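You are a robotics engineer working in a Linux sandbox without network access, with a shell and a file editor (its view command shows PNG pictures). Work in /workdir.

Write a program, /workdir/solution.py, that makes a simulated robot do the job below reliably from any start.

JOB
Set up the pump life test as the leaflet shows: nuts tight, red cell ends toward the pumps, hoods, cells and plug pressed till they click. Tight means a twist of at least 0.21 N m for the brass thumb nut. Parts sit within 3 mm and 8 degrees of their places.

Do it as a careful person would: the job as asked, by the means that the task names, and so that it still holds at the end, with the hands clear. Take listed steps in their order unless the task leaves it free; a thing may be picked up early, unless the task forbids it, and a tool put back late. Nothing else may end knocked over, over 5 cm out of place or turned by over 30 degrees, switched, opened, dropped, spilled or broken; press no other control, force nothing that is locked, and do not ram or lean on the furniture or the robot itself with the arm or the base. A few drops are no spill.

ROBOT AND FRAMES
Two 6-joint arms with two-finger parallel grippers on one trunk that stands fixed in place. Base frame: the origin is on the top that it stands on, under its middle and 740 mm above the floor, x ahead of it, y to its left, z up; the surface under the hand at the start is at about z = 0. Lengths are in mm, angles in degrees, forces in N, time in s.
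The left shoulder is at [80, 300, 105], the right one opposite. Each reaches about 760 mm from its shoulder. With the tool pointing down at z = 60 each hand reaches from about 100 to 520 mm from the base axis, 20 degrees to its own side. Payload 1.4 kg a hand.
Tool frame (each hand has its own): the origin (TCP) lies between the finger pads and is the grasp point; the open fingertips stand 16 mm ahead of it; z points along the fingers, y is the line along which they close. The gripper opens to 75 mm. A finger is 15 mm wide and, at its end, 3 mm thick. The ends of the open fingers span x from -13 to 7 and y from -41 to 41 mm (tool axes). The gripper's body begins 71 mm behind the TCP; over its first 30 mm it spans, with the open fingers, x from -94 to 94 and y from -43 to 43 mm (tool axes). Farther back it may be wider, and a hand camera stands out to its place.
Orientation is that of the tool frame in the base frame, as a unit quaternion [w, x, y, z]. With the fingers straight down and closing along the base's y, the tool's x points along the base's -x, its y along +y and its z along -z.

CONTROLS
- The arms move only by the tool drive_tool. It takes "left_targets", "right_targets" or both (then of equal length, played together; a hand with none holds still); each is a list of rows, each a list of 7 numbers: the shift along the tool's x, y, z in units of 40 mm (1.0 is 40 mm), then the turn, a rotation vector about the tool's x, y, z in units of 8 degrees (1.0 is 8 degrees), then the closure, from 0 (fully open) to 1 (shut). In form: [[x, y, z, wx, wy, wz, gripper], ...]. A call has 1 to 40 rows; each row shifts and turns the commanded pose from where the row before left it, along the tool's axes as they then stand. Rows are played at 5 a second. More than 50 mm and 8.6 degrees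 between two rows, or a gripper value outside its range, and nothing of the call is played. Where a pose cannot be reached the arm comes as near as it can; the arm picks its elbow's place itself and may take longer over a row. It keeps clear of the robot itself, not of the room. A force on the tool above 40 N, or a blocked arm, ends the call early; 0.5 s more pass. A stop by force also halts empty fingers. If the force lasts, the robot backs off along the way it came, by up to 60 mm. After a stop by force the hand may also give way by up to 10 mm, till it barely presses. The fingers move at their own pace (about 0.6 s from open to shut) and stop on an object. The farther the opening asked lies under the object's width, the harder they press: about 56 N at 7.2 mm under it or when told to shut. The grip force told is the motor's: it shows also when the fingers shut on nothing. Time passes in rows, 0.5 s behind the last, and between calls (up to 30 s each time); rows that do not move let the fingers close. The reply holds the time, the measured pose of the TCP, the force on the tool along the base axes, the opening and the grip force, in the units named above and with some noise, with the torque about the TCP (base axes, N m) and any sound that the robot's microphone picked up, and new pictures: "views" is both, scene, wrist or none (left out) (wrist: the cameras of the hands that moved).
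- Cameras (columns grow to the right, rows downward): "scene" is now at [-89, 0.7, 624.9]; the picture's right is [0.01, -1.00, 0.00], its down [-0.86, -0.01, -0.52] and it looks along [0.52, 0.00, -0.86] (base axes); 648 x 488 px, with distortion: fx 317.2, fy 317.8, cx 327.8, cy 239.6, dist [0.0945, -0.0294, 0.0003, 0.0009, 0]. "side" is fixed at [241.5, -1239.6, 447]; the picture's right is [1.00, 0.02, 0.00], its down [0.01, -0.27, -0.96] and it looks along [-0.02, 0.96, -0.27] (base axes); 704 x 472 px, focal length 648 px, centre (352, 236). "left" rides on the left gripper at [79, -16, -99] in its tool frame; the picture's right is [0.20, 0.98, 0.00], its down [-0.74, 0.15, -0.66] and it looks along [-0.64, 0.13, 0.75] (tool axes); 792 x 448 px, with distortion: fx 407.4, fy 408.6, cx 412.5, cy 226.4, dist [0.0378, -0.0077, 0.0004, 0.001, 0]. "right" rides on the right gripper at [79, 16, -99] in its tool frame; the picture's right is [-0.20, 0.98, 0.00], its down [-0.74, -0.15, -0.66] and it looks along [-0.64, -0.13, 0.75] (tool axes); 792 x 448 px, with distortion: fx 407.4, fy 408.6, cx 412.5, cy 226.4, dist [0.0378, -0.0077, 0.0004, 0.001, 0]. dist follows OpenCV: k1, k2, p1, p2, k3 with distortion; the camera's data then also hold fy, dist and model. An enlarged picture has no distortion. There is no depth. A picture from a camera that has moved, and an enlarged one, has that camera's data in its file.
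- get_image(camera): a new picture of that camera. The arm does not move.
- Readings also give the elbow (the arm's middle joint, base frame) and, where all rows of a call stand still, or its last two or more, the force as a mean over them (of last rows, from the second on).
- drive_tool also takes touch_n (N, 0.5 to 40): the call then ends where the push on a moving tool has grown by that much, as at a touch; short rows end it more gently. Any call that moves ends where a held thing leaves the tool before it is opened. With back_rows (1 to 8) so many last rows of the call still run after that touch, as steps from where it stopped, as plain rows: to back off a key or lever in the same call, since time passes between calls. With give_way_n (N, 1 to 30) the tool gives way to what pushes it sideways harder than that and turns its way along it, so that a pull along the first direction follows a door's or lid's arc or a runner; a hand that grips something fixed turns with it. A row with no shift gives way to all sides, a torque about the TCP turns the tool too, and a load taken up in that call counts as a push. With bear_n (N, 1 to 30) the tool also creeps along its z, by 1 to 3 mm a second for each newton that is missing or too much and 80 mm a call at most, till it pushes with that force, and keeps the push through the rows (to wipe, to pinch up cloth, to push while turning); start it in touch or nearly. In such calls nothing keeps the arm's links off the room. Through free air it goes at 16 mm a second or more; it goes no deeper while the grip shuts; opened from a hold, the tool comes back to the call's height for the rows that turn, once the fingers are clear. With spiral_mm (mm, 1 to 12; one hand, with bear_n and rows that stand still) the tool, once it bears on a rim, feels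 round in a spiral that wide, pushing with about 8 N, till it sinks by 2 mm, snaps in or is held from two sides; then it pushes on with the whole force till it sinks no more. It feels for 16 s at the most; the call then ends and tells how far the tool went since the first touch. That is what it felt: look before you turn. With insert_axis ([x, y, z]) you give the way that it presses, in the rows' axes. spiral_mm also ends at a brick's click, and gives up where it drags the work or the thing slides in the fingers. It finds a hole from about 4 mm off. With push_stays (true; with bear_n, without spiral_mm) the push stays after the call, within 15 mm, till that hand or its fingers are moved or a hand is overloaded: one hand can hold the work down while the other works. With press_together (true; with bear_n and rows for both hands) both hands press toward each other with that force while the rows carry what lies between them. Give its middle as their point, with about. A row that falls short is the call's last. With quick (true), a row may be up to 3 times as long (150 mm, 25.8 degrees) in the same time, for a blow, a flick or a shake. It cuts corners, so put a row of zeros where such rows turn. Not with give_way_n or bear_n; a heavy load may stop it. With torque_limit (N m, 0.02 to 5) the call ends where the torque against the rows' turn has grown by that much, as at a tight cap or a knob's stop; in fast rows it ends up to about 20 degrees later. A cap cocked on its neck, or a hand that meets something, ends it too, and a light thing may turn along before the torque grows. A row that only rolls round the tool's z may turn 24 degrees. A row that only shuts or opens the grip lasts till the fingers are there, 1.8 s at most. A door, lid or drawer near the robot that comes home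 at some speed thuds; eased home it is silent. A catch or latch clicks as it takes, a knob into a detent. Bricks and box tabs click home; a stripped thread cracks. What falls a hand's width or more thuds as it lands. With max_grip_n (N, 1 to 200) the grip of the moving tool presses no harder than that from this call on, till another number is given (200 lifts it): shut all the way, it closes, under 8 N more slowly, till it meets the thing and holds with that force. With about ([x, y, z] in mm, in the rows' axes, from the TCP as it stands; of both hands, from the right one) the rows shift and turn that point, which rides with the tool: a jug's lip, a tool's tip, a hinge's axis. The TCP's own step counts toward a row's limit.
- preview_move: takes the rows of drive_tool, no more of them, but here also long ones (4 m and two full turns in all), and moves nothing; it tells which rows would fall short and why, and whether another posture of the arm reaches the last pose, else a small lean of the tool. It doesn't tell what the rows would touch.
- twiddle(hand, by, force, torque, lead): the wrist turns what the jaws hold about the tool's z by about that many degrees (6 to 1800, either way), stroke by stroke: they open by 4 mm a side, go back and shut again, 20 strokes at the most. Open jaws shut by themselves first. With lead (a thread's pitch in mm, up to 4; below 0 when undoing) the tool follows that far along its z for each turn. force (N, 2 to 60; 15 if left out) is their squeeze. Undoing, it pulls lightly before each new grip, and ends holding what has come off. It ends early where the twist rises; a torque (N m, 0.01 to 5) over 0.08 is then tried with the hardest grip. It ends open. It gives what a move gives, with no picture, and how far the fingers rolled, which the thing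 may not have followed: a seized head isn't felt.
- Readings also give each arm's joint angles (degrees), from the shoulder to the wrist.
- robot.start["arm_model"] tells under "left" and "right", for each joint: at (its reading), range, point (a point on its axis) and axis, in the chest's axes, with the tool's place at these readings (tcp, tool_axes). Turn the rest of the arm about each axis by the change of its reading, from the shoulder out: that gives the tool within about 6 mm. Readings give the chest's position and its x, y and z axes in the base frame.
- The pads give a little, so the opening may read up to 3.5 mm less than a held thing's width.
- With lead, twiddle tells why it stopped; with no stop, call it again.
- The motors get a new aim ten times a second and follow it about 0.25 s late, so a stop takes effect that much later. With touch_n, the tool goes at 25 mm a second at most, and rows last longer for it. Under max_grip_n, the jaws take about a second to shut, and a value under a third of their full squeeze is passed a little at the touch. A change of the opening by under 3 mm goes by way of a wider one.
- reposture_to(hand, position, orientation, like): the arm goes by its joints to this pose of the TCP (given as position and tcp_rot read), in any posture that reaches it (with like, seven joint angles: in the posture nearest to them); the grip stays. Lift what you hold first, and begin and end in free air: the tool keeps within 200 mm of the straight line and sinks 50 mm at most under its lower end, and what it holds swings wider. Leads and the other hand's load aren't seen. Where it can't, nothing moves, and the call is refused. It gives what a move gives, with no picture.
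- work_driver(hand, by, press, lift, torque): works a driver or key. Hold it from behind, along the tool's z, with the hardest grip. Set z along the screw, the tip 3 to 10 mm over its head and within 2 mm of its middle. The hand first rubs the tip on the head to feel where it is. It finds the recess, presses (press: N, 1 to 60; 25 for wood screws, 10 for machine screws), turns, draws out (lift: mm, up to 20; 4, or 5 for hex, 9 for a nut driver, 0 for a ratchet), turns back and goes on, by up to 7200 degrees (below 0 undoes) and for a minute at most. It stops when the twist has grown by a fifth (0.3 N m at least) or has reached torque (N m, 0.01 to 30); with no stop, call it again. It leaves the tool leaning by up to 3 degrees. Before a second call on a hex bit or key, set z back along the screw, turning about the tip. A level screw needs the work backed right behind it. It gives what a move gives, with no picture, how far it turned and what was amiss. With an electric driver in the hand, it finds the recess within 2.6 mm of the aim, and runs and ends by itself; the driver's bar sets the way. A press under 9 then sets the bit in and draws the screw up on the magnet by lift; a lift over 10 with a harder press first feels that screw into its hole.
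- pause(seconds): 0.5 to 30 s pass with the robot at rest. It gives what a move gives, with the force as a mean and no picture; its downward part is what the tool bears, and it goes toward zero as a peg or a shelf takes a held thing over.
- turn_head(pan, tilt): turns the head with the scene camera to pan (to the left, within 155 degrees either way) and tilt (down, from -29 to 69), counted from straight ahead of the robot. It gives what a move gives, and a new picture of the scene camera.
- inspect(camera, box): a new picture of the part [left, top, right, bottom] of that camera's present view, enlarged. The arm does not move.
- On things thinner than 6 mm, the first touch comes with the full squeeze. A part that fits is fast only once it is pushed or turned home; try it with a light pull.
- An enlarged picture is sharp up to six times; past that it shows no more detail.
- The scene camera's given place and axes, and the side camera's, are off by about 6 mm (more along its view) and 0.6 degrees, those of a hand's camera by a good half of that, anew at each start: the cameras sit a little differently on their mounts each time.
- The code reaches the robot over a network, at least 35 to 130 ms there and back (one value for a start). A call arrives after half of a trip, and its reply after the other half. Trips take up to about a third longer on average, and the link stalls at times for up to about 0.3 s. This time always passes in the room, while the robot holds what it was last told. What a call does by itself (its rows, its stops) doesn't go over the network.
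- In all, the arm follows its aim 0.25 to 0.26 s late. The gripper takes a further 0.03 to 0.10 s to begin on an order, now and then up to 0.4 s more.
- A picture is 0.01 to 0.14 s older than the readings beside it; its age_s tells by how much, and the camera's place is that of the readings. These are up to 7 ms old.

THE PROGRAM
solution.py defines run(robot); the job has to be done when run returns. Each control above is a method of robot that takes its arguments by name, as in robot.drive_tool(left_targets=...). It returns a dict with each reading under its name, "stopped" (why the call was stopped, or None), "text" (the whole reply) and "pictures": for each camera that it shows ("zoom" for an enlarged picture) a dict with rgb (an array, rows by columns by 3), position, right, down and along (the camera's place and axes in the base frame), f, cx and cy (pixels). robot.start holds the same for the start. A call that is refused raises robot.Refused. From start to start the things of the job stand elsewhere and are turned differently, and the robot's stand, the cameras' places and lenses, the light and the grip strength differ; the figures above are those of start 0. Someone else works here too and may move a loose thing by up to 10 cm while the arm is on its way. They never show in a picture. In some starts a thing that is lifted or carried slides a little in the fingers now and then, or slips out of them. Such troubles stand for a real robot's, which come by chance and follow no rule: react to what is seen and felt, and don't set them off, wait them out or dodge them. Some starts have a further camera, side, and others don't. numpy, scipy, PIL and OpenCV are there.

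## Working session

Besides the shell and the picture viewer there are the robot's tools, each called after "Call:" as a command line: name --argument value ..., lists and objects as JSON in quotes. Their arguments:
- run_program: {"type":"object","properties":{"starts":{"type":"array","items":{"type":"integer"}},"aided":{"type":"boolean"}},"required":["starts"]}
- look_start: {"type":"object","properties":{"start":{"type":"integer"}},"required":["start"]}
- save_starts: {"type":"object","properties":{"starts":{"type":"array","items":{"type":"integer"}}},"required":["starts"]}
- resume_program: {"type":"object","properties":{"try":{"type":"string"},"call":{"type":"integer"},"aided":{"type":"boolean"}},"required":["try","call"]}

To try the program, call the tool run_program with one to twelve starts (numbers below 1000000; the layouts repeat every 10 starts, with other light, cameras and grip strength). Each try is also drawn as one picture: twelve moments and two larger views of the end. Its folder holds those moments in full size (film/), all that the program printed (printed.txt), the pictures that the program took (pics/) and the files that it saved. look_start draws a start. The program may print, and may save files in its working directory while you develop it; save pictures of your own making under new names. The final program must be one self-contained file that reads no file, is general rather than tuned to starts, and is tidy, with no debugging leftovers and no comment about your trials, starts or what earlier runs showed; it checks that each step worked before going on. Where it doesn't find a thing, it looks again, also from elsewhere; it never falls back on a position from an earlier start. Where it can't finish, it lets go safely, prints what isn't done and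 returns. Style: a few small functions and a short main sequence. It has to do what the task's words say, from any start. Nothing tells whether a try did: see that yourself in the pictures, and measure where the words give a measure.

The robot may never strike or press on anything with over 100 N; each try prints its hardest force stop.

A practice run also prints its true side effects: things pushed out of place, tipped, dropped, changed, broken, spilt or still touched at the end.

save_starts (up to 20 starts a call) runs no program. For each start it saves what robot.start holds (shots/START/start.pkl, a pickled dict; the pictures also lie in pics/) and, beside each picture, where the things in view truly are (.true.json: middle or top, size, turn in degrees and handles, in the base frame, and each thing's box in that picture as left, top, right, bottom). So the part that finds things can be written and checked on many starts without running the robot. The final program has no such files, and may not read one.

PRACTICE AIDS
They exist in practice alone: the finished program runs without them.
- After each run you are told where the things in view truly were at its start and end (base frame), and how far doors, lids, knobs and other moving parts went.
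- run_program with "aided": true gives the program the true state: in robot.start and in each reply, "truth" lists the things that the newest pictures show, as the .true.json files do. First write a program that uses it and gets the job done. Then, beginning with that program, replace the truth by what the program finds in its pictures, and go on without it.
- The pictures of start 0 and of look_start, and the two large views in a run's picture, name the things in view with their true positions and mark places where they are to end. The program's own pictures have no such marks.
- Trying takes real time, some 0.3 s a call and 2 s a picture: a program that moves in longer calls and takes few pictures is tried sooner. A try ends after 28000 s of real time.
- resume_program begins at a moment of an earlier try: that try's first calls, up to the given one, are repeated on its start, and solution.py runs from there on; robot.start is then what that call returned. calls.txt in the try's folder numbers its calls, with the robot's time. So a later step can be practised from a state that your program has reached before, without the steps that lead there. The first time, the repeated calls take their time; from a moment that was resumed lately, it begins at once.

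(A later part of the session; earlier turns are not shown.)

Call:
run_program --starts '[280,281,282,283,284,285,286,287,288,289,290,291]'

```text
start 280: the program ran to its end; ended at 1583 s after 1151 calls; force stops 0; side effects: none; picture: runs/042_start280/film.png
truly, at the start (base frame, mm): clamp bar middle [470.0, -3.0, 20.0], turned -89.0 degrees; contact socket middle [166.0, 268.0, 13.0], turned -88.0 degrees; green-banded pump middle [390.0, 275.0, 55.0], turned -90.0 degrees; contact socket middle [151.0, 137.0, 13.0], turned -119.0 degrees; green-banded pump middle [450.0, 275.0, 55.0], turned -20.0 degrees; contact socket middle [300.0, 299.0, 13.0], turned -96.0 degrees; green-banded pump middle [390.0, 215.0, 55.0], turned 50.0 degrees; contact socket middle [294.0, 186.0, 13.0], turned -80.0 degrees; green-banded pump middle [450.0, 215.0, 55.0], turned 120.0 degrees; blue battery cell middle [450.0, -198.0, 13.0], turned -90.0 degrees; mist hood middle [119.0, -139.0, 25.0], turned -59.0 degrees; blue battery cell middle [450.0, -244.0, 13.0], turned 90.0 degrees; mist hood middle [174.0, -175.0, 25.0], turned -73.0 degrees; blue battery cell middle [450.0, -290.0, 13.0], turned 90.0 degrees; mist hood middle [288.0, -196.0, 25.0], turned -112.0 degrees; blue battery cell middle [450.0, -336.0, 13.0], turned -90.0 degrees
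truly, at the end (base frame, mm): clamp bar middle [349.0, -6.0, 86.0], turned -90.0 degrees; contact socket middle [349.0, 70.0, 25.0], turned 179.0 degrees; green-banded pump middle [349.0, -79.0, 65.0], turned -147.0 degrees; contact socket middle [349.0, 20.0, 25.0], turned -120.0 degrees; green-banded pump middle [349.0, 21.0, 65.0], turned -89.0 degrees; contact socket middle [349.0, -79.0, 25.0], turned -176.0 degrees; green-banded pump middle [350.0, -31.0, 65.0], turned -3.0 degrees; contact socket middle [350.0, -30.0, 25.0], turned -105.0 degrees; green-banded pump middle [349.0, 70.0, 65.0], turned 52.0 degrees; blue battery cell middle [274.0, 20.0, 22.0], turned -90.0 degrees; mist hood middle [349.0, 69.0, 111.0], turned -29.0 degrees; blue battery cell middle [274.0, -80.0, 22.0], turned -90.0 degrees; mist hood middle [349.0, -81.0, 111.0], turned -46.0 degrees; blue battery cell middle [274.0, -30.0, 22.0], turned -90.0 degrees; mist hood middle [349.0, 19.0, 111.0], turned -90.0 degrees; blue battery cell middle [274.0, 70.0, 22.0], turned -90.0 degrees
The pump life test is set up.

start 281: the program ran to its end; ended at 3146 s after 2010 calls; force stops 0; side effects: lt plug is still touched; picture: runs/042_start281/film.png
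truly, at the start (base frame, mm): clamp bar middle [420.0, 45.0, 20.0], turned -90.0 degrees; contact socket middle [137.0, 330.0, 13.0], turned -82.0 degrees; green-banded pump middle [340.0, 325.0, 55.0], turned -90.0 degrees; contact socket middle [131.0, 213.0, 13.0], turned -100.0 degrees; green-banded pump middle [400.0, 325.0, 55.0], turned -20.0 degrees; contact socket middle [194.0, 246.0, 13.0], turned -68.0 degrees; green-banded pump middle [340.0, 265.0, 55.0], turned 50.0 degrees; contact socket middle [267.0, 269.0, 13.0], turned -95.0 degrees; green-banded pump middle [400.0, 265.0, 55.0], turned 120.0 degrees; blue battery cell middle [400.0, -148.0, 13.0], turned -90.0 degrees; mist hood middle [148.0, -124.0, 25.0], turned -82.0 degrees; blue battery cell middle [400.0, -194.0, 13.0], turned 90.0 degrees; mist hood middle [151.0, -254.0, 25.0], turned -53.0 degrees; blue battery cell middle [403.0, -255.0, 13.0], turned 90.0 degrees; mist hood middle [154.0, -180.0, 25.0], turned -86.0 degrees; blue battery cell middle [400.0, -286.0, 13.0], turned -90.0 degrees
truly, at the end (base frame, mm): clamp bar middle [299.0, 46.0, 86.0], turned -90.0 degrees; contact socket middle [299.0, 120.0, 25.0], turned -128.0 degrees; green-banded pump middle [300.0, -29.0, 65.0], turned -151.0 degrees; contact socket middle [300.0, 71.0, 25.0], turned -173.0 degrees; green-banded pump middle [301.0, 70.0, 65.0], turned -50.0 degrees; contact socket middle [299.0, 20.0, 25.0], turned -140.0 degrees; green-banded pump middle [299.0, 19.0, 65.0], turned -10.0 degrees; contact socket middle [300.0, -30.0, 25.0], turned 168.0 degrees; green-banded pump middle [299.0, 120.0, 65.0], turned 36.0 degrees; blue battery cell middle [224.0, 70.0, 23.0], turned -90.0 degrees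; mist hood middle [299.0, 121.0, 111.0], turned -53.0 degrees; blue battery cell middle [224.0, -30.0, 22.0], turned -90.0 degrees; mist hood middle [299.0, -29.0, 111.0], turned 119.0 degrees; blue battery cell middle [224.0, 20.0, 22.0], turned -90.0 degrees; mist hood middle [299.0, 21.0, 111.0], turned -64.0 degrees; blue battery cell middle [224.0, 120.0, 22.0], turned -90.0 degrees
Trying again, as a part slipped out of the fingers.
While withdrawing, the right arm was stopped: stopped in row 1 (right hand): the held thing left the tool; the commanded pose is now the measured one.
Trying again, as a part slipped out of the fingers.
Trying again, as the plug does not go into its place.
While withdrawing, the left arm has no free way.
While withdrawing, the left arm has no free way.
While withdrawing, the left arm has no free way.
Trying again, as the plug does not go into its place.
While withdrawing, the left arm has no free way.
While withdrawing, the left arm has no free way.
While withdrawing, the left arm has no free way.
Trying again, as no loose plug was found.
While withdrawing, the left arm has no free way.
While withdrawing, the left arm has no free way.
While withdrawing, the left arm has no free way.
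Trying again, as no loose plug was found.
While withdrawing, the left arm has no free way.
While withdrawing, the left arm has no free way.
While withdrawing, the left arm has no free way.
Trying again, as no loose plug was found.
While withdrawing, the left arm has no free way.
While withdrawing, the left arm has no free way.
While withdrawing, the left arm has no free way.
Trying again, as no loose plug was found.
While withdrawing, the left arm has no free way.
While withdrawing, the left arm has no free way.
While withdrawing, the left arm has no free way.
Stopped, as no loose plug was found. Not fitted: 1 plug.

start 282: the program ran to its end; ended at 1496 s after 1119 calls; force stops 0; side effects: none; picture: runs/042_start282/film.png
truly, at the start (base frame, mm): clamp bar middle [470.0, -5.0, 20.0], turned -90.0 degrees; contact socket middle [150.0, 241.0, 13.0], turned -88.0 degrees; green-banded pump middle [390.0, 275.0, 55.0], turned -90.0 degrees; contact socket middle [156.0, 110.0, 13.0], turned -78.0 degrees; green-banded pump middle [450.0, 275.0, 55.0], turned -20.0 degrees; contact socket middle [277.0, 271.0, 13.0], turned -68.0 degrees; green-banded pump middle [390.0, 215.0, 55.0], turned 50.0 degrees; contact socket middle [291.0, 204.0, 13.0], turned -85.0 degrees; green-banded pump middle [450.0, 215.0, 55.0], turned 120.0 degrees; blue battery cell middle [450.0, -198.0, 13.0], turned -90.0 degrees; mist hood middle [181.0, -186.0, 25.0], turned -56.0 degrees; blue battery cell middle [450.0, -244.0, 13.0], turned 90.0 degrees; mist hood middle [238.0, -269.0, 25.0], turned -76.0 degrees; blue battery cell middle [457.0, -275.0, 13.0], turned 90.0 degrees; mist hood middle [351.0, -194.0, 25.0], turned -92.0 degrees; blue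 battery cell middle [439.0, -336.0, 13.0], turned -91.0 degrees
truly, at the end (base frame, mm): clamp bar middle [349.0, -4.0, 86.0], turned -90.0 degrees; contact socket middle [349.0, 70.0, 25.0], turned -162.0 degrees; green-banded pump middle [350.0, -80.0, 65.0], turned -131.0 degrees; contact socket middle [349.0, -30.0, 25.0], turned -74.0 degrees; green-banded pump middle [349.0, 21.0, 65.0], turned -53.0 degrees; contact socket middle [349.0, 20.0, 25.0], turned -117.0 degrees; green-banded pump middle [349.0, -29.0, 65.0], turned -19.0 degrees; contact socket middle [350.0, -80.0, 25.0], turned -160.0 degrees; green-banded pump middle [349.0, 71.0, 65.0], turned 98.0 degrees; blue battery cell middle [274.0, 20.0, 22.0], turned -90.0 degrees; mist hood middle [349.0, -29.0, 111.0], turned -21.0 degrees; blue battery cell middle [274.0, -30.0, 22.0], turned -90.0 degrees; mist hood middle [349.0, 21.0, 111.0], turned -21.0 degrees; blue battery cell middle [274.0, -80.0, 22.0], turned -90.0 degrees; mist hood middle [349.0, -79.0, 111.0], turned -68.0 degrees; blue battery cell middle [274.0, 70.0, 22.0], turned -89.0 degrees
The pump life test is set up.

start 283: the program ran to its end; ended at 1460 s after 1113 calls; force stops 0; side effects: none; picture: runs/042_start283/film.png
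truly, at the start (base frame, mm): clamp bar middle [473.0, -3.0, 20.0], turned -90.0 degrees; contact socket middle [155.0, 184.0, 13.0], turned -80.0 degrees; green-banded pump middle [390.0, 275.0, 55.0], turned -90.0 degrees; contact socket middle [154.0, 97.0, 13.0], turned -81.0 degrees; green-banded pump middle [450.0, 275.0, 55.0], turned -20.0 degrees; contact socket middle [196.0, 301.0, 13.0], turned -113.0 degrees; green-banded pump middle [390.0, 215.0, 55.0], turned 50.0 degrees; contact socket middle [236.0, 228.0, 13.0], turned -100.0 degrees; green-banded pump middle [450.0, 215.0, 55.0], turned 120.0 degrees; blue battery cell middle [450.0, -198.0, 13.0], turned -90.0 degrees; mist hood middle [155.0, -158.0, 25.0], turned -51.0 degrees; blue battery cell middle [437.0, -259.0, 13.0], turned 89.0 degrees; mist hood middle [245.0, -293.0, 25.0], turned -64.0 degrees; blue battery cell middle [450.0, -290.0, 13.0], turned 90.0 degrees; mist hood middle [378.0, -214.0, 25.0], turned -86.0 degrees; blue battery cell middle [450.0, -336.0, 13.0], turned -90.0 degrees
truly, at the end (base frame, mm): clamp bar middle [350.0, -5.0, 86.0], turned -90.0 degrees; contact socket middle [349.0, 20.0, 25.0], turned -114.0 degrees; green-banded pump middle [350.0, -80.0, 65.0], turned -136.0 degrees; contact socket middle [350.0, -80.0, 25.0], turned -117.0 degrees; green-banded pump middle [349.0, 21.0, 65.0], turned -49.0 degrees; contact socket middle [349.0, 70.0, 25.0], turned 140.0 degrees; green-banded pump middle [350.0, -31.0, 65.0], turned -11.0 degrees; contact socket middle [350.0, -31.0, 25.0], turned -146.0 degrees; green-banded pump middle [349.0, 71.0, 65.0], turned 108.0 degrees; blue battery cell middle [274.0, 20.0, 22.0], turned -90.0 degrees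; mist hood middle [350.0, 70.0, 111.0], turned -6.0 degrees; blue battery cell middle [274.0, -30.0, 22.0], turned -90.0 degrees; mist hood middle [350.0, -30.0, 111.0], turned 6.0 degrees; blue battery cell middle [274.0, -80.0, 22.0], turned -90.0 degrees; mist hood middle [350.0, -80.0, 111.0], turned -55.0 degrees; blue battery cell middle [274.0, 70.0, 22.0], turned -90.0 degrees
The pump life test is set up.

start 284: the program ran to its end; ended at 1660 s after 1177 calls; force stops 0; side effects: none; picture: runs/042_start284/film.png
truly, at the start (base frame, mm): clamp bar middle [420.0, 45.0, 20.0], turned -90.0 degrees; contact socket middle [200.0, 329.0, 13.0], turned -85.0 degrees; green-banded pump middle [340.0, 325.0, 55.0], turned -90.0 degrees; contact socket middle [115.0, 199.0, 13.0], turned -104.0 degrees; green-banded pump middle [400.0, 325.0, 55.0], turned -20.0 degrees; contact socket middle [198.0, 267.0, 13.0], turned -125.0 degrees; green-banded pump middle [340.0, 265.0, 55.0], turned 50.0 degrees; contact socket middle [273.0, 301.0, 13.0], turned -91.0 degrees; green-banded pump middle [400.0, 265.0, 55.0], turned 120.0 degrees; blue battery cell middle [400.0, -148.0, 13.0], turned -90.0 degrees; mist hood middle [104.0, -43.0, 25.0], turned -104.0 degrees; blue battery cell middle [400.0, -194.0, 13.0], turned 90.0 degrees; mist hood middle [90.0, -123.0, 25.0], turned -95.0 degrees; blue battery cell middle [400.0, -240.0, 13.0], turned 90.0 degrees; mist hood middle [181.0, -149.0, 25.0], turned -62.0 degrees; blue battery cell middle [399.0, -286.0, 13.0], turned -91.0 degrees
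truly, at the end (base frame, mm): clamp bar middle [300.0, 44.0, 86.0], turned -90.0 degrees; contact socket middle [300.0, -29.0, 25.0], turned 136.0 degrees; green-banded pump middle [300.0, 20.0, 65.0], turned -169.0 degrees; contact socket middle [299.0, 121.0, 25.0], turned 149.0 degrees; green-banded pump middle [299.0, 121.0, 65.0], turned -55.0 degrees; contact socket middle [300.0, 71.0, 25.0], turned 167.0 degrees; green-banded pump middle [300.0, -28.0, 65.0], turned 1.0 degrees; contact socket middle [299.0, 20.0, 25.0], turned -176.0 degrees; green-banded pump middle [299.0, 71.0, 65.0], turned 91.0 degrees; blue battery cell middle [224.0, 70.0, 22.0], turned -90.0 degrees; mist hood middle [300.0, 119.0, 111.0], turned -48.0 degrees; blue battery cell middle [224.0, -30.0, 22.0], turned -90.0 degrees; mist hood middle [300.0, 19.0, 111.0], turned -98.0 degrees; blue battery cell middle [224.0, 20.0, 22.0], turned -90.0 degrees; mist hood middle [300.0, 69.0, 111.0], turned -35.0 degrees; blue battery cell middle [224.0, 120.0, 22.0], turned -90.0 degrees
Trying again, as the socket is no longer where it was.
The pump life test is set up.

start 285: the program ran to its end; ended at 1508 s after 1136 calls; force stops 0; side effects: none; picture: runs/042_start285/film.png
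truly, at the start (base frame, mm): clamp bar middle [470.0, 45.0, 20.0], turned -90.0 degrees; contact socket middle [154.0, 260.0, 13.0], turned -80.0 degrees; green-banded pump middle [390.0, 325.0, 55.0], turned -90.0 degrees; contact socket middle [178.0, 147.0, 13.0], turned -76.0 degrees; green-banded pump middle [450.0, 325.0, 55.0], turned -20.0 degrees; contact socket middle [222.0, 313.0, 13.0], turned -51.0 degrees; green-banded pump middle [390.0, 265.0, 55.0], turned 50.0 degrees; contact socket middle [294.0, 294.0, 13.0], turned -68.0 degrees; green-banded pump middle [450.0, 265.0, 55.0], turned 120.0 degrees; blue battery cell middle [450.0, -148.0, 13.0], turned -90.0 degrees; mist hood middle [109.0, -60.0, 25.0], turned -58.0 degrees; blue battery cell middle [451.0, -213.0, 13.0], turned 90.0 degrees; mist hood middle [127.0, -223.0, 25.0], turned -59.0 degrees; blue battery cell middle [450.0, -240.0, 13.0], turned 90.0 degrees; mist hood middle [360.0, -166.0, 25.0], turned -68.0 degrees; blue battery cell middle [450.0, -286.0, 13.0], turned -90.0 degrees
truly, at the end (base frame, mm): clamp bar middle [350.0, 45.0, 86.0], turned -90.0 degrees; contact socket middle [349.0, 120.0, 25.0], turned -169.0 degrees; green-banded pump middle [348.0, 20.0, 65.0], turned -132.0 degrees; contact socket middle [349.0, 20.0, 25.0], turned -63.0 degrees; green-banded pump middle [349.0, 70.0, 65.0], turned -43.0 degrees; contact socket middle [349.0, 70.0, 25.0], turned -123.0 degrees; green-banded pump middle [348.0, -30.0, 65.0], turned 13.0 degrees; contact socket middle [349.0, -30.0, 25.0], turned -153.0 degrees; green-banded pump middle [349.0, 120.0, 65.0], turned 111.0 degrees; blue battery cell middle [274.0, 70.0, 22.0], turned -90.0 degrees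; mist hood middle [350.0, 120.0, 111.0], turned -9.0 degrees; blue battery cell middle [274.0, -30.0, 22.0], turned -90.0 degrees; mist hood middle [350.0, -30.0, 111.0], turned -144.0 degrees; blue battery cell middle [274.0, 20.0, 23.0], turned -90.0 degrees; mist hood middle [350.0, 20.0, 111.0], turned -47.0 degrees; blue battery cell middle [274.0, 120.0, 22.0], turned -90.0 degrees
Trying again, as the socket is no longer where it was.
The pump life test is set up.

start 286: the program ran to its end; ended at 1541 s after 1213 calls; force stops 0; side effects: none; picture: runs/042_start286/film.png
truly, at the start (base frame, mm): clamp bar middle [470.0, -5.0, 20.0], turned -90.0 degrees; contact socket middle [165.0, 239.0, 13.0], turned -95.0 degrees; green-banded pump middle [390.0, 275.0, 55.0], turned -90.0 degrees; contact socket middle [115.0, 79.0, 13.0], turned -99.0 degrees; green-banded pump middle [450.0, 275.0, 55.0], turned -20.0 degrees; contact socket middle [234.0, 282.0, 13.0], turned -62.0 degrees; green-banded pump middle [390.0, 215.0, 55.0], turned 50.0 degrees; contact socket middle [260.0, 195.0, 13.0], turned -126.0 degrees; green-banded pump middle [450.0, 215.0, 55.0], turned 120.0 degrees; blue battery cell middle [450.0, -198.0, 13.0], turned -90.0 degrees; mist hood middle [163.0, -139.0, 25.0], turned -107.0 degrees; blue battery cell middle [450.0, -244.0, 13.0], turned 90.0 degrees; mist hood middle [119.0, -206.0, 25.0], turned -96.0 degrees; blue battery cell middle [450.0, -305.0, 13.0], turned 90.0 degrees; mist hood middle [238.0, -231.0, 25.0], turned -85.0 degrees; blue battery cell middle [450.0, -336.0, 13.0], turned -90.0 degrees
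truly, at the end (base frame, mm): clamp bar middle [349.0, -5.0, 86.0], turned -90.0 degrees; contact socket middle [349.0, 70.0, 25.0], turned 177.0 degrees; green-banded pump middle [349.0, -79.0, 65.0], turned -131.0 degrees; contact socket middle [350.0, -80.0, 25.0], turned -133.0 degrees; green-banded pump middle [349.0, 20.0, 65.0], turned -42.0 degrees; contact socket middle [349.0, 20.0, 25.0], turned -134.0 degrees; green-banded pump middle [349.0, -30.0, 65.0], turned -17.0 degrees; contact socket middle [349.0, -30.0, 25.0], turned -156.0 degrees; green-banded pump middle [349.0, 71.0, 65.0], turned 99.0 degrees; blue battery cell middle [274.0, 70.0, 22.0], turned -91.0 degrees; mist hood middle [349.0, 70.0, 111.0], turned -65.0 degrees; blue battery cell middle [274.0, -80.0, 23.0], turned -90.0 degrees; mist hood middle [349.0, -80.0, 111.0], turned -78.0 degrees; blue battery cell middle [274.0, -30.0, 22.0], turned -90.0 degrees; mist hood middle [349.0, -30.0, 111.0], turned -38.0 degrees; blue battery cell middle [274.0, 20.0, 22.0], turned -90.0 degrees
Trying again, as the nut is no longer where it was.
The pump life test is set up.

start 287: the program ran to its end; ended at 1584 s after 1160 calls; force stops 0; side effects: none; picture: runs/042_start287/film.png
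truly, at the start (base frame, mm): clamp bar middle [470.0, -5.0, 20.0], turned -90.0 degrees; contact socket middle [168.0, 270.0, 13.0], turned -96.0 degrees; green-banded pump middle [390.0, 275.0, 55.0], turned -90.0 degrees; contact socket middle [177.0, 146.0, 13.0], turned -78.0 degrees; green-banded pump middle [450.0, 275.0, 55.0], turned -20.0 degrees; contact socket middle [222.0, 250.0, 13.0], turned -79.0 degrees; green-banded pump middle [390.0, 215.0, 55.0], turned 50.0 degrees; contact socket middle [294.0, 246.0, 13.0], turned -72.0 degrees; green-banded pump middle [450.0, 215.0, 55.0], turned 120.0 degrees; blue battery cell middle [450.0, -198.0, 13.0], turned -90.0 degrees; mist hood middle [138.0, -160.0, 25.0], turned -110.0 degrees; blue battery cell middle [450.0, -244.0, 13.0], turned 90.0 degrees; mist hood middle [226.0, -219.0, 25.0], turned -98.0 degrees; blue battery cell middle [450.0, -290.0, 13.0], turned 90.0 degrees; mist hood middle [284.0, -222.0, 25.0], turned -102.0 degrees; blue battery cell middle [450.0, -336.0, 13.0], turned -90.0 degrees
truly, at the end (base frame, mm): clamp bar middle [350.0, -4.0, 86.0], turned -90.0 degrees; contact socket middle [350.0, 70.0, 25.0], turned 171.0 degrees; green-banded pump middle [349.0, -81.0, 65.0], turned -135.0 degrees; contact socket middle [350.0, -30.0, 25.0], turned -91.0 degrees; green-banded pump middle [349.0, 20.0, 65.0], turned -47.0 degrees; contact socket middle [350.0, 20.0, 25.0], turned -139.0 degrees; green-banded pump middle [349.0, -30.0, 65.0], turned -6.0 degrees; contact socket middle [349.0, -80.0, 25.0], turned -150.0 degrees; green-banded pump middle [350.0, 70.0, 65.0], turned 113.0 degrees; blue battery cell middle [274.0, 20.0, 22.0], turned -90.0 degrees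; mist hood middle [350.0, 71.0, 111.0], turned -62.0 degrees; blue battery cell middle [274.0, -80.0, 22.0], turned -90.0 degrees; mist hood middle [350.0, -29.0, 111.0], turned -53.0 degrees; blue battery cell middle [274.0, -30.0, 22.0], turned -90.0 degrees; mist hood middle [350.0, 21.0, 111.0], turned -81.0 degrees; blue battery cell middle [274.0, 70.0, 22.0], turned -90.0 degrees
Trying again, as a part slipped out of the fingers.
The pump life test is set up.

start 288: the program ran to its end; ended at 1579 s after 1144 calls; force stops 0; side effects: none; picture: runs/042_start288/film.png
truly, at the start (base frame, mm): clamp bar middle [470.0, -5.0, 20.0], turned -90.0 degrees; contact socket middle [150.0, 264.0, 13.0], turned -109.0 degrees; green-banded pump middle [390.0, 275.0, 55.0], turned -90.0 degrees; contact socket middle [219.0, 189.0, 13.0], turned -82.0 degrees; green-banded pump middle [450.0, 275.0, 55.0], turned -20.0 degrees; contact socket middle [293.0, 276.0, 13.0], turned -98.0 degrees; green-banded pump middle [390.0, 215.0, 55.0], turned 50.0 degrees; contact socket middle [321.0, 211.0, 13.0], turned -77.0 degrees; green-banded pump middle [450.0, 215.0, 55.0], turned 120.0 degrees; blue battery cell middle [450.0, -198.0, 13.0], turned -90.0 degrees; mist hood middle [198.0, -207.0, 25.0], turned -117.0 degrees; blue battery cell middle [450.0, -244.0, 13.0], turned 90.0 degrees; mist hood middle [345.0, -325.0, 25.0], turned -62.0 degrees; blue battery cell middle [450.0, -290.0, 13.0], turned 90.0 degrees; mist hood middle [272.0, -223.0, 25.0], turned -97.0 degrees; blue battery cell middle [450.0, -336.0, 13.0], turned -90.0 degrees
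truly, at the end (base frame, mm): clamp bar middle [350.0, -5.0, 86.0], turned -90.0 degrees; contact socket middle [350.0, 71.0, 25.0], turned 160.0 degrees; green-banded pump middle [349.0, -79.0, 65.0], turned -146.0 degrees; contact socket middle [349.0, -30.0, 25.0], turned -110.0 degrees; green-banded pump middle [349.0, 19.0, 65.0], turned -48.0 degrees; contact socket middle [349.0, -80.0, 25.0], turned 179.0 degrees; green-banded pump middle [348.0, -30.0, 65.0], turned -5.0 degrees; contact socket middle [349.0, 20.0, 25.0], turned -120.0 degrees; green-banded pump middle [349.0, 71.0, 65.0], turned 67.0 degrees; blue battery cell middle [274.0, 20.0, 22.0], turned -90.0 degrees; mist hood middle [350.0, -30.0, 111.0], turned -82.0 degrees; blue battery cell middle [274.0, -80.0, 22.0], turned -90.0 degrees; mist hood middle [350.0, 70.0, 111.0], turned -12.0 degrees; blue battery cell middle [274.0, -30.0, 23.0], turned -90.0 degrees; mist hood middle [350.0, 20.0, 111.0], turned -68.0 degrees; blue battery cell middle [274.0, 70.0, 22.0], turned -90.0 degrees
Trying again, as the socket is no longer where it was.
The pump life test is set up.

start 289: the program ran to its end; ended at 1673 s after 1220 calls; force stops 0; side effects: none; picture: runs/042_start289/film.png
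truly, at the start (base frame, mm): clamp bar middle [470.0, -5.0, 20.0], turned -90.0 degrees; contact socket middle [305.0, 333.0, 13.0], turned -81.0 degrees; green-banded pump middle [390.0, 275.0, 55.0], turned -90.0 degrees; contact socket middle [253.0, 195.0, 13.0], turned -67.0 degrees; green-banded pump middle [450.0, 275.0, 55.0], turned -20.0 degrees; contact socket middle [249.0, 300.0, 13.0], turned -108.0 degrees; green-banded pump middle [390.0, 215.0, 55.0], turned 50.0 degrees; contact socket middle [185.0, 210.0, 13.0], turned -54.0 degrees; green-banded pump middle [450.0, 215.0, 55.0], turned 120.0 degrees; blue battery cell middle [450.0, -198.0, 13.0], turned -90.0 degrees; mist hood middle [184.0, -155.0, 25.0], turned -104.0 degrees; blue battery cell middle [450.0, -244.0, 13.0], turned 90.0 degrees; mist hood middle [245.0, -215.0, 25.0], turned -106.0 degrees; blue battery cell middle [450.0, -290.0, 13.0], turned 90.0 degrees; mist hood middle [300.0, -213.0, 25.0], turned -73.0 degrees; blue battery cell middle [450.0, -336.0, 13.0], turned -90.0 degrees
truly, at the end (base frame, mm): clamp bar middle [349.0, -5.0, 86.0], turned -90.0 degrees; contact socket middle [350.0, -80.0, 25.0], turned 176.0 degrees; green-banded pump middle [349.0, -80.0, 65.0], turned -148.0 degrees; contact socket middle [350.0, -30.0, 25.0], turned -111.0 degrees; green-banded pump middle [349.0, 19.0, 65.0], turned -92.0 degrees; contact socket middle [350.0, 19.0, 25.0], turned 177.0 degrees; green-banded pump middle [349.0, -30.0, 65.0], turned -6.0 degrees; contact socket middle [350.0, 70.0, 25.0], turned -122.0 degrees; green-banded pump middle [349.0, 70.0, 65.0], turned 67.0 degrees; blue battery cell middle [274.0, 20.0, 22.0], turned -90.0 degrees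; mist hood middle [349.0, -30.0, 111.0], turned -88.0 degrees; blue battery cell middle [274.0, -80.0, 22.0], turned -90.0 degrees; mist hood middle [349.0, 20.0, 111.0], turned -69.0 degrees; blue battery cell middle [274.0, -30.0, 22.0], turned -90.0 degrees; mist hood middle [349.0, 70.0, 111.0], turned -28.0 degrees; blue battery cell middle [274.0, 70.0, 22.0], turned -90.0 degrees
The pump life test is set up.

start 290: the program ran to its end; ended at 1520 s after 1152 calls; force stops 0; side effects: none; picture: runs/042_start290/film.png
truly, at the start (base frame, mm): clamp bar middle [470.0, -3.0, 20.0], turned -89.0 degrees; contact socket middle [166.0, 268.0, 13.0], turned -88.0 degrees; green-banded pump middle [390.0, 275.0, 55.0], turned -90.0 degrees; contact socket middle [151.0, 137.0, 13.0], turned -119.0 degrees; green-banded pump middle [450.0, 275.0, 55.0], turned -20.0 degrees; contact socket middle [300.0, 299.0, 13.0], turned -96.0 degrees; green-banded pump middle [390.0, 215.0, 55.0], turned 50.0 degrees; contact socket middle [294.0, 186.0, 13.0], turned -80.0 degrees; green-banded pump middle [450.0, 215.0, 55.0], turned 120.0 degrees; blue battery cell middle [450.0, -198.0, 13.0], turned -90.0 degrees; mist hood middle [119.0, -139.0, 25.0], turned -59.0 degrees; blue battery cell middle [450.0, -244.0, 13.0], turned 90.0 degrees; mist hood middle [174.0, -175.0, 25.0], turned -73.0 degrees; blue battery cell middle [450.0, -290.0, 13.0], turned 90.0 degrees; mist hood middle [288.0, -196.0, 25.0], turned -112.0 degrees; blue battery cell middle [450.0, -336.0, 13.0], turned -90.0 degrees
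truly, at the end (base frame, mm): clamp bar middle [349.0, -6.0, 86.0], turned -90.0 degrees; contact socket middle [349.0, 70.0, 25.0], turned 165.0 degrees; green-banded pump middle [349.0, -80.0, 65.0], turned -149.0 degrees; contact socket middle [349.0, 19.0, 25.0], turned -124.0 degrees; green-banded pump middle [349.0, 19.0, 65.0], turned -91.0 degrees; contact socket middle [350.0, -80.0, 25.0], turned 175.0 degrees; green-banded pump middle [348.0, -31.0, 65.0], turned -7.0 degrees; contact socket middle [349.0, -30.0, 25.0], turned -112.0 degrees; green-banded pump middle [350.0, 69.0, 65.0], turned 64.0 degrees; blue battery cell middle [274.0, 20.0, 22.0], turned -90.0 degrees; mist hood middle [349.0, 69.0, 111.0], turned -26.0 degrees; blue battery cell middle [274.0, -80.0, 22.0], turned -90.0 degrees; mist hood middle [349.0, -81.0, 111.0], turned -44.0 degrees; blue battery cell middle [274.0, -30.0, 22.0], turned -90.0 degrees; mist hood middle [349.0, 19.0, 111.0], turned -101.0 degrees; blue battery cell middle [274.0, 70.0, 22.0], turned -90.0 degrees
The pump life test is set up.

start 291: the program ran to its end; ended at 1704 s after 1130 calls; force stops 0; side effects: none; picture: runs/042_start291/film.png
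truly, at the start (base frame, mm): clamp bar middle [420.0, 45.0, 20.0], turned -90.0 degrees; contact socket middle [137.0, 330.0, 13.0], turned -82.0 degrees; green-banded pump middle [340.0, 325.0, 55.0], turned -90.0 degrees; contact socket middle [131.0, 213.0, 13.0], turned -100.0 degrees; green-banded pump middle [400.0, 325.0, 55.0], turned -20.0 degrees; contact socket middle [194.0, 246.0, 13.0], turned -68.0 degrees; green-banded pump middle [340.0, 265.0, 55.0], turned 50.0 degrees; contact socket middle [267.0, 269.0, 13.0], turned -95.0 degrees; green-banded pump middle [400.0, 265.0, 55.0], turned 120.0 degrees; blue battery cell middle [400.0, -148.0, 13.0], turned -90.0 degrees; mist hood middle [148.0, -124.0, 25.0], turned -82.0 degrees; blue battery cell middle [400.0, -194.0, 13.0], turned 90.0 degrees; mist hood middle [151.0, -254.0, 25.0], turned -53.0 degrees; blue battery cell middle [403.0, -255.0, 13.0], turned 90.0 degrees; mist hood middle [154.0, -180.0, 25.0], turned -86.0 degrees; blue battery cell middle [400.0, -286.0, 13.0], turned -90.0 degrees
truly, at the end (base frame, mm): clamp bar middle [299.0, 45.0, 86.0], turned -90.0 degrees; contact socket middle [300.0, 21.0, 25.0], turned -117.0 degrees; green-banded pump middle [299.0, -29.0, 65.0], turned -153.0 degrees; contact socket middle [300.0, 120.0, 25.0], turned -160.0 degrees; green-banded pump middle [299.0, 71.0, 65.0], turned -50.0 degrees; contact socket middle [300.0, 71.0, 25.0], turned -133.0 degrees; green-banded pump middle [300.0, 20.0, 65.0], turned -11.0 degrees; contact socket middle [300.0, -29.0, 25.0], turned 174.0 degrees; green-banded pump middle [300.0, 119.0, 65.0], turned 51.0 degrees; blue battery cell middle [224.0, 70.0, 22.0], turned -90.0 degrees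; mist hood middle [300.0, 120.0, 111.0], turned -53.0 degrees; blue battery cell middle [224.0, -30.0, 22.0], turned -91.0 degrees; mist hood middle [299.0, -30.0, 111.0], turned 123.0 degrees; blue battery cell middle [224.0, 20.0, 23.0], turned -90.0 degrees; mist hood middle [299.0, 20.0, 111.0], turned -54.0 degrees; blue battery cell middle [224.0, 120.0, 22.0], turned -90.0 degrees
Trying again, as a part slipped out of the fingers.
The pump life test is set up.
```

```bash
cd /workdir && grep -n -E "MOVE|FAILED|EXAMINED|IN SEAT|stray|GIVEUP" runs/042_start281/log.txt | cut -c1-230 | tail -52 | head -42
```

```text
1044:[1059 1531s 2160r] FAILED withdraw the right arm was stopped: stopped in row 1 (right hand): the held thing left the tool; the commanded pose is now the measured one
1129:[1077 1551s 2181r] IN SEAT False
1132:[1081 1567s 2208r] stray 1.0 35.0 [246.87 -80.61  19.71] [-0.91 -0.42  0.01]
1184:[1093 1580s 2225r] EXAMINED plug 3 True [245.26 -80.18  22.58] [-0.91 -0.41 -0.07] True
1188:[1097 1590s 2234r] MOVE plug right False 7.65 [256.19 -75.32  23.45] [ 167.16 -256.25    2.27] lean -48.15
1273:[1141 1653s 2312r] EXAMINED plug 3 True [ 166.03 -252.13   14.71] [-0.01 -0.05 -1.  ] True
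1277:[1145 1666s 2324r] MOVE plug right False 6.23 [ 166.09 -251.55   26.69] [ 304.83 -200.87   13.18] lean 33.24
1390:[1190 1728s 2394r] IN SEAT False
1391:[1190 1728s 2397r] stray 1.0 30.0 [ 307.66 -193.25   18.68] [0.57 0.69 0.44]
1443:[1202 1747s 2413r] EXAMINED plug 3 True [ 312.29 -196.14   10.01] [-0.85 -0.52 -0.02] True
1446:[1205 1756s 2420r] MOVE plug right True 6.41 [ 322.53 -189.9    10.28] [217.48 -79.85  14.6 ] lean -45.31
1609:[1340 1972s 2698r] FAILED the plug does not go into its place ['fit_all', 'carry_out', 'seat', 'insert']
1675:[1369 2012s 2737r] EXAMINED plug 3 True [ 165.44 -249.84   14.72] [-0.01 -0.05 -1.  ] True
1680:[1374 2024s 2754r] MOVE plug right False 7.29 [ 165.54 -249.23   26.7 ] [ 303.27 -194.69   13.6 ] lean 38.54
1785:[1413 2077s 2809r] IN SEAT False
1786:[1413 2077s 2817r] stray 1.0 30.0 [ 309.36 -195.28   13.36] [-1.    0.01  0.07]
1838:[1425 2100s 2838r] EXAMINED plug 3 True [ 312.5  -195.7     9.86] [-1.   -0.01 -0.03] True
1841:[1428 2111s 2846r] MOVE plug left True 7.21 [ 324.49 -195.62   10.16] [217.48 -79.85  14.6 ] lean 55.45
2003:[1565 2342s 3114r] FAILED the plug does not go into its place ['fit_all', 'carry_out', 'seat', 'insert']
2006:[1567 2345s 3118r] FAILED withdraw the left arm has no free way
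2007:[1567 2345s 3119r] FAILED withdraw the left arm has no free way
2010:[1570 2355s 3129r] FAILED withdraw the left arm has no free way
2093:[1585 2368s 3151r] IN SEAT False
2130:[1653 2506s 3353r] FAILED no loose plug was found ['fit_all', 'next_move']
2131:[1653 2506s 3353r] FAILED withdraw the left arm has no free way
2132:[1653 2506s 3354r] FAILED withdraw the left arm has no free way
2133:[1653 2506s 3354r] FAILED withdraw the left arm has no free way
2216:[1668 2520s 3384r] IN SEAT False
2249:[1729 2644s 3609r] stray 0.68 31.31 [369.8  217.66  20.43] [-0.84 -0.51  0.16]
2301:[1741 2656s 3632r] EXAMINED plug 3 False [369.8  217.66  20.43] [-0.84 -0.51  0.16] False
2306:[1748 2667s 3650r] FAILED no loose plug was found ['fit_all', 'next_move']
2307:[1748 2667s 3651r] FAILED withdraw the left arm has no free way
2308:[1748 2667s 3652r] FAILED withdraw the left arm has no free way
2309:[1748 2667s 3653r] FAILED withdraw the left arm has no free way
2392:[1763 2682s 3681r] IN SEAT False
2397:[1770 2706s 3725r] stray 0.63 29.0 [ 43.71 486.56  20.65] [ 0.76 -0.63  0.18]
2449:[1782 2717s 3744r] EXAMINED plug 3 False [ 43.71 486.56  20.65] [ 0.76 -0.63  0.18] False
2482:[1843 2831s 3930r] FAILED no loose plug was found ['fit_all', 'next_move']
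2483:[1843 2831s 3930r] FAILED withdraw the left arm has no free way
2484:[1843 2831s 3931r] FAILED withdraw the left arm has no free way
2485:[1843 2831s 3932r] FAILED withdraw the left arm has no free way
2568:[1858 2846s 3958r] IN SEAT False
```

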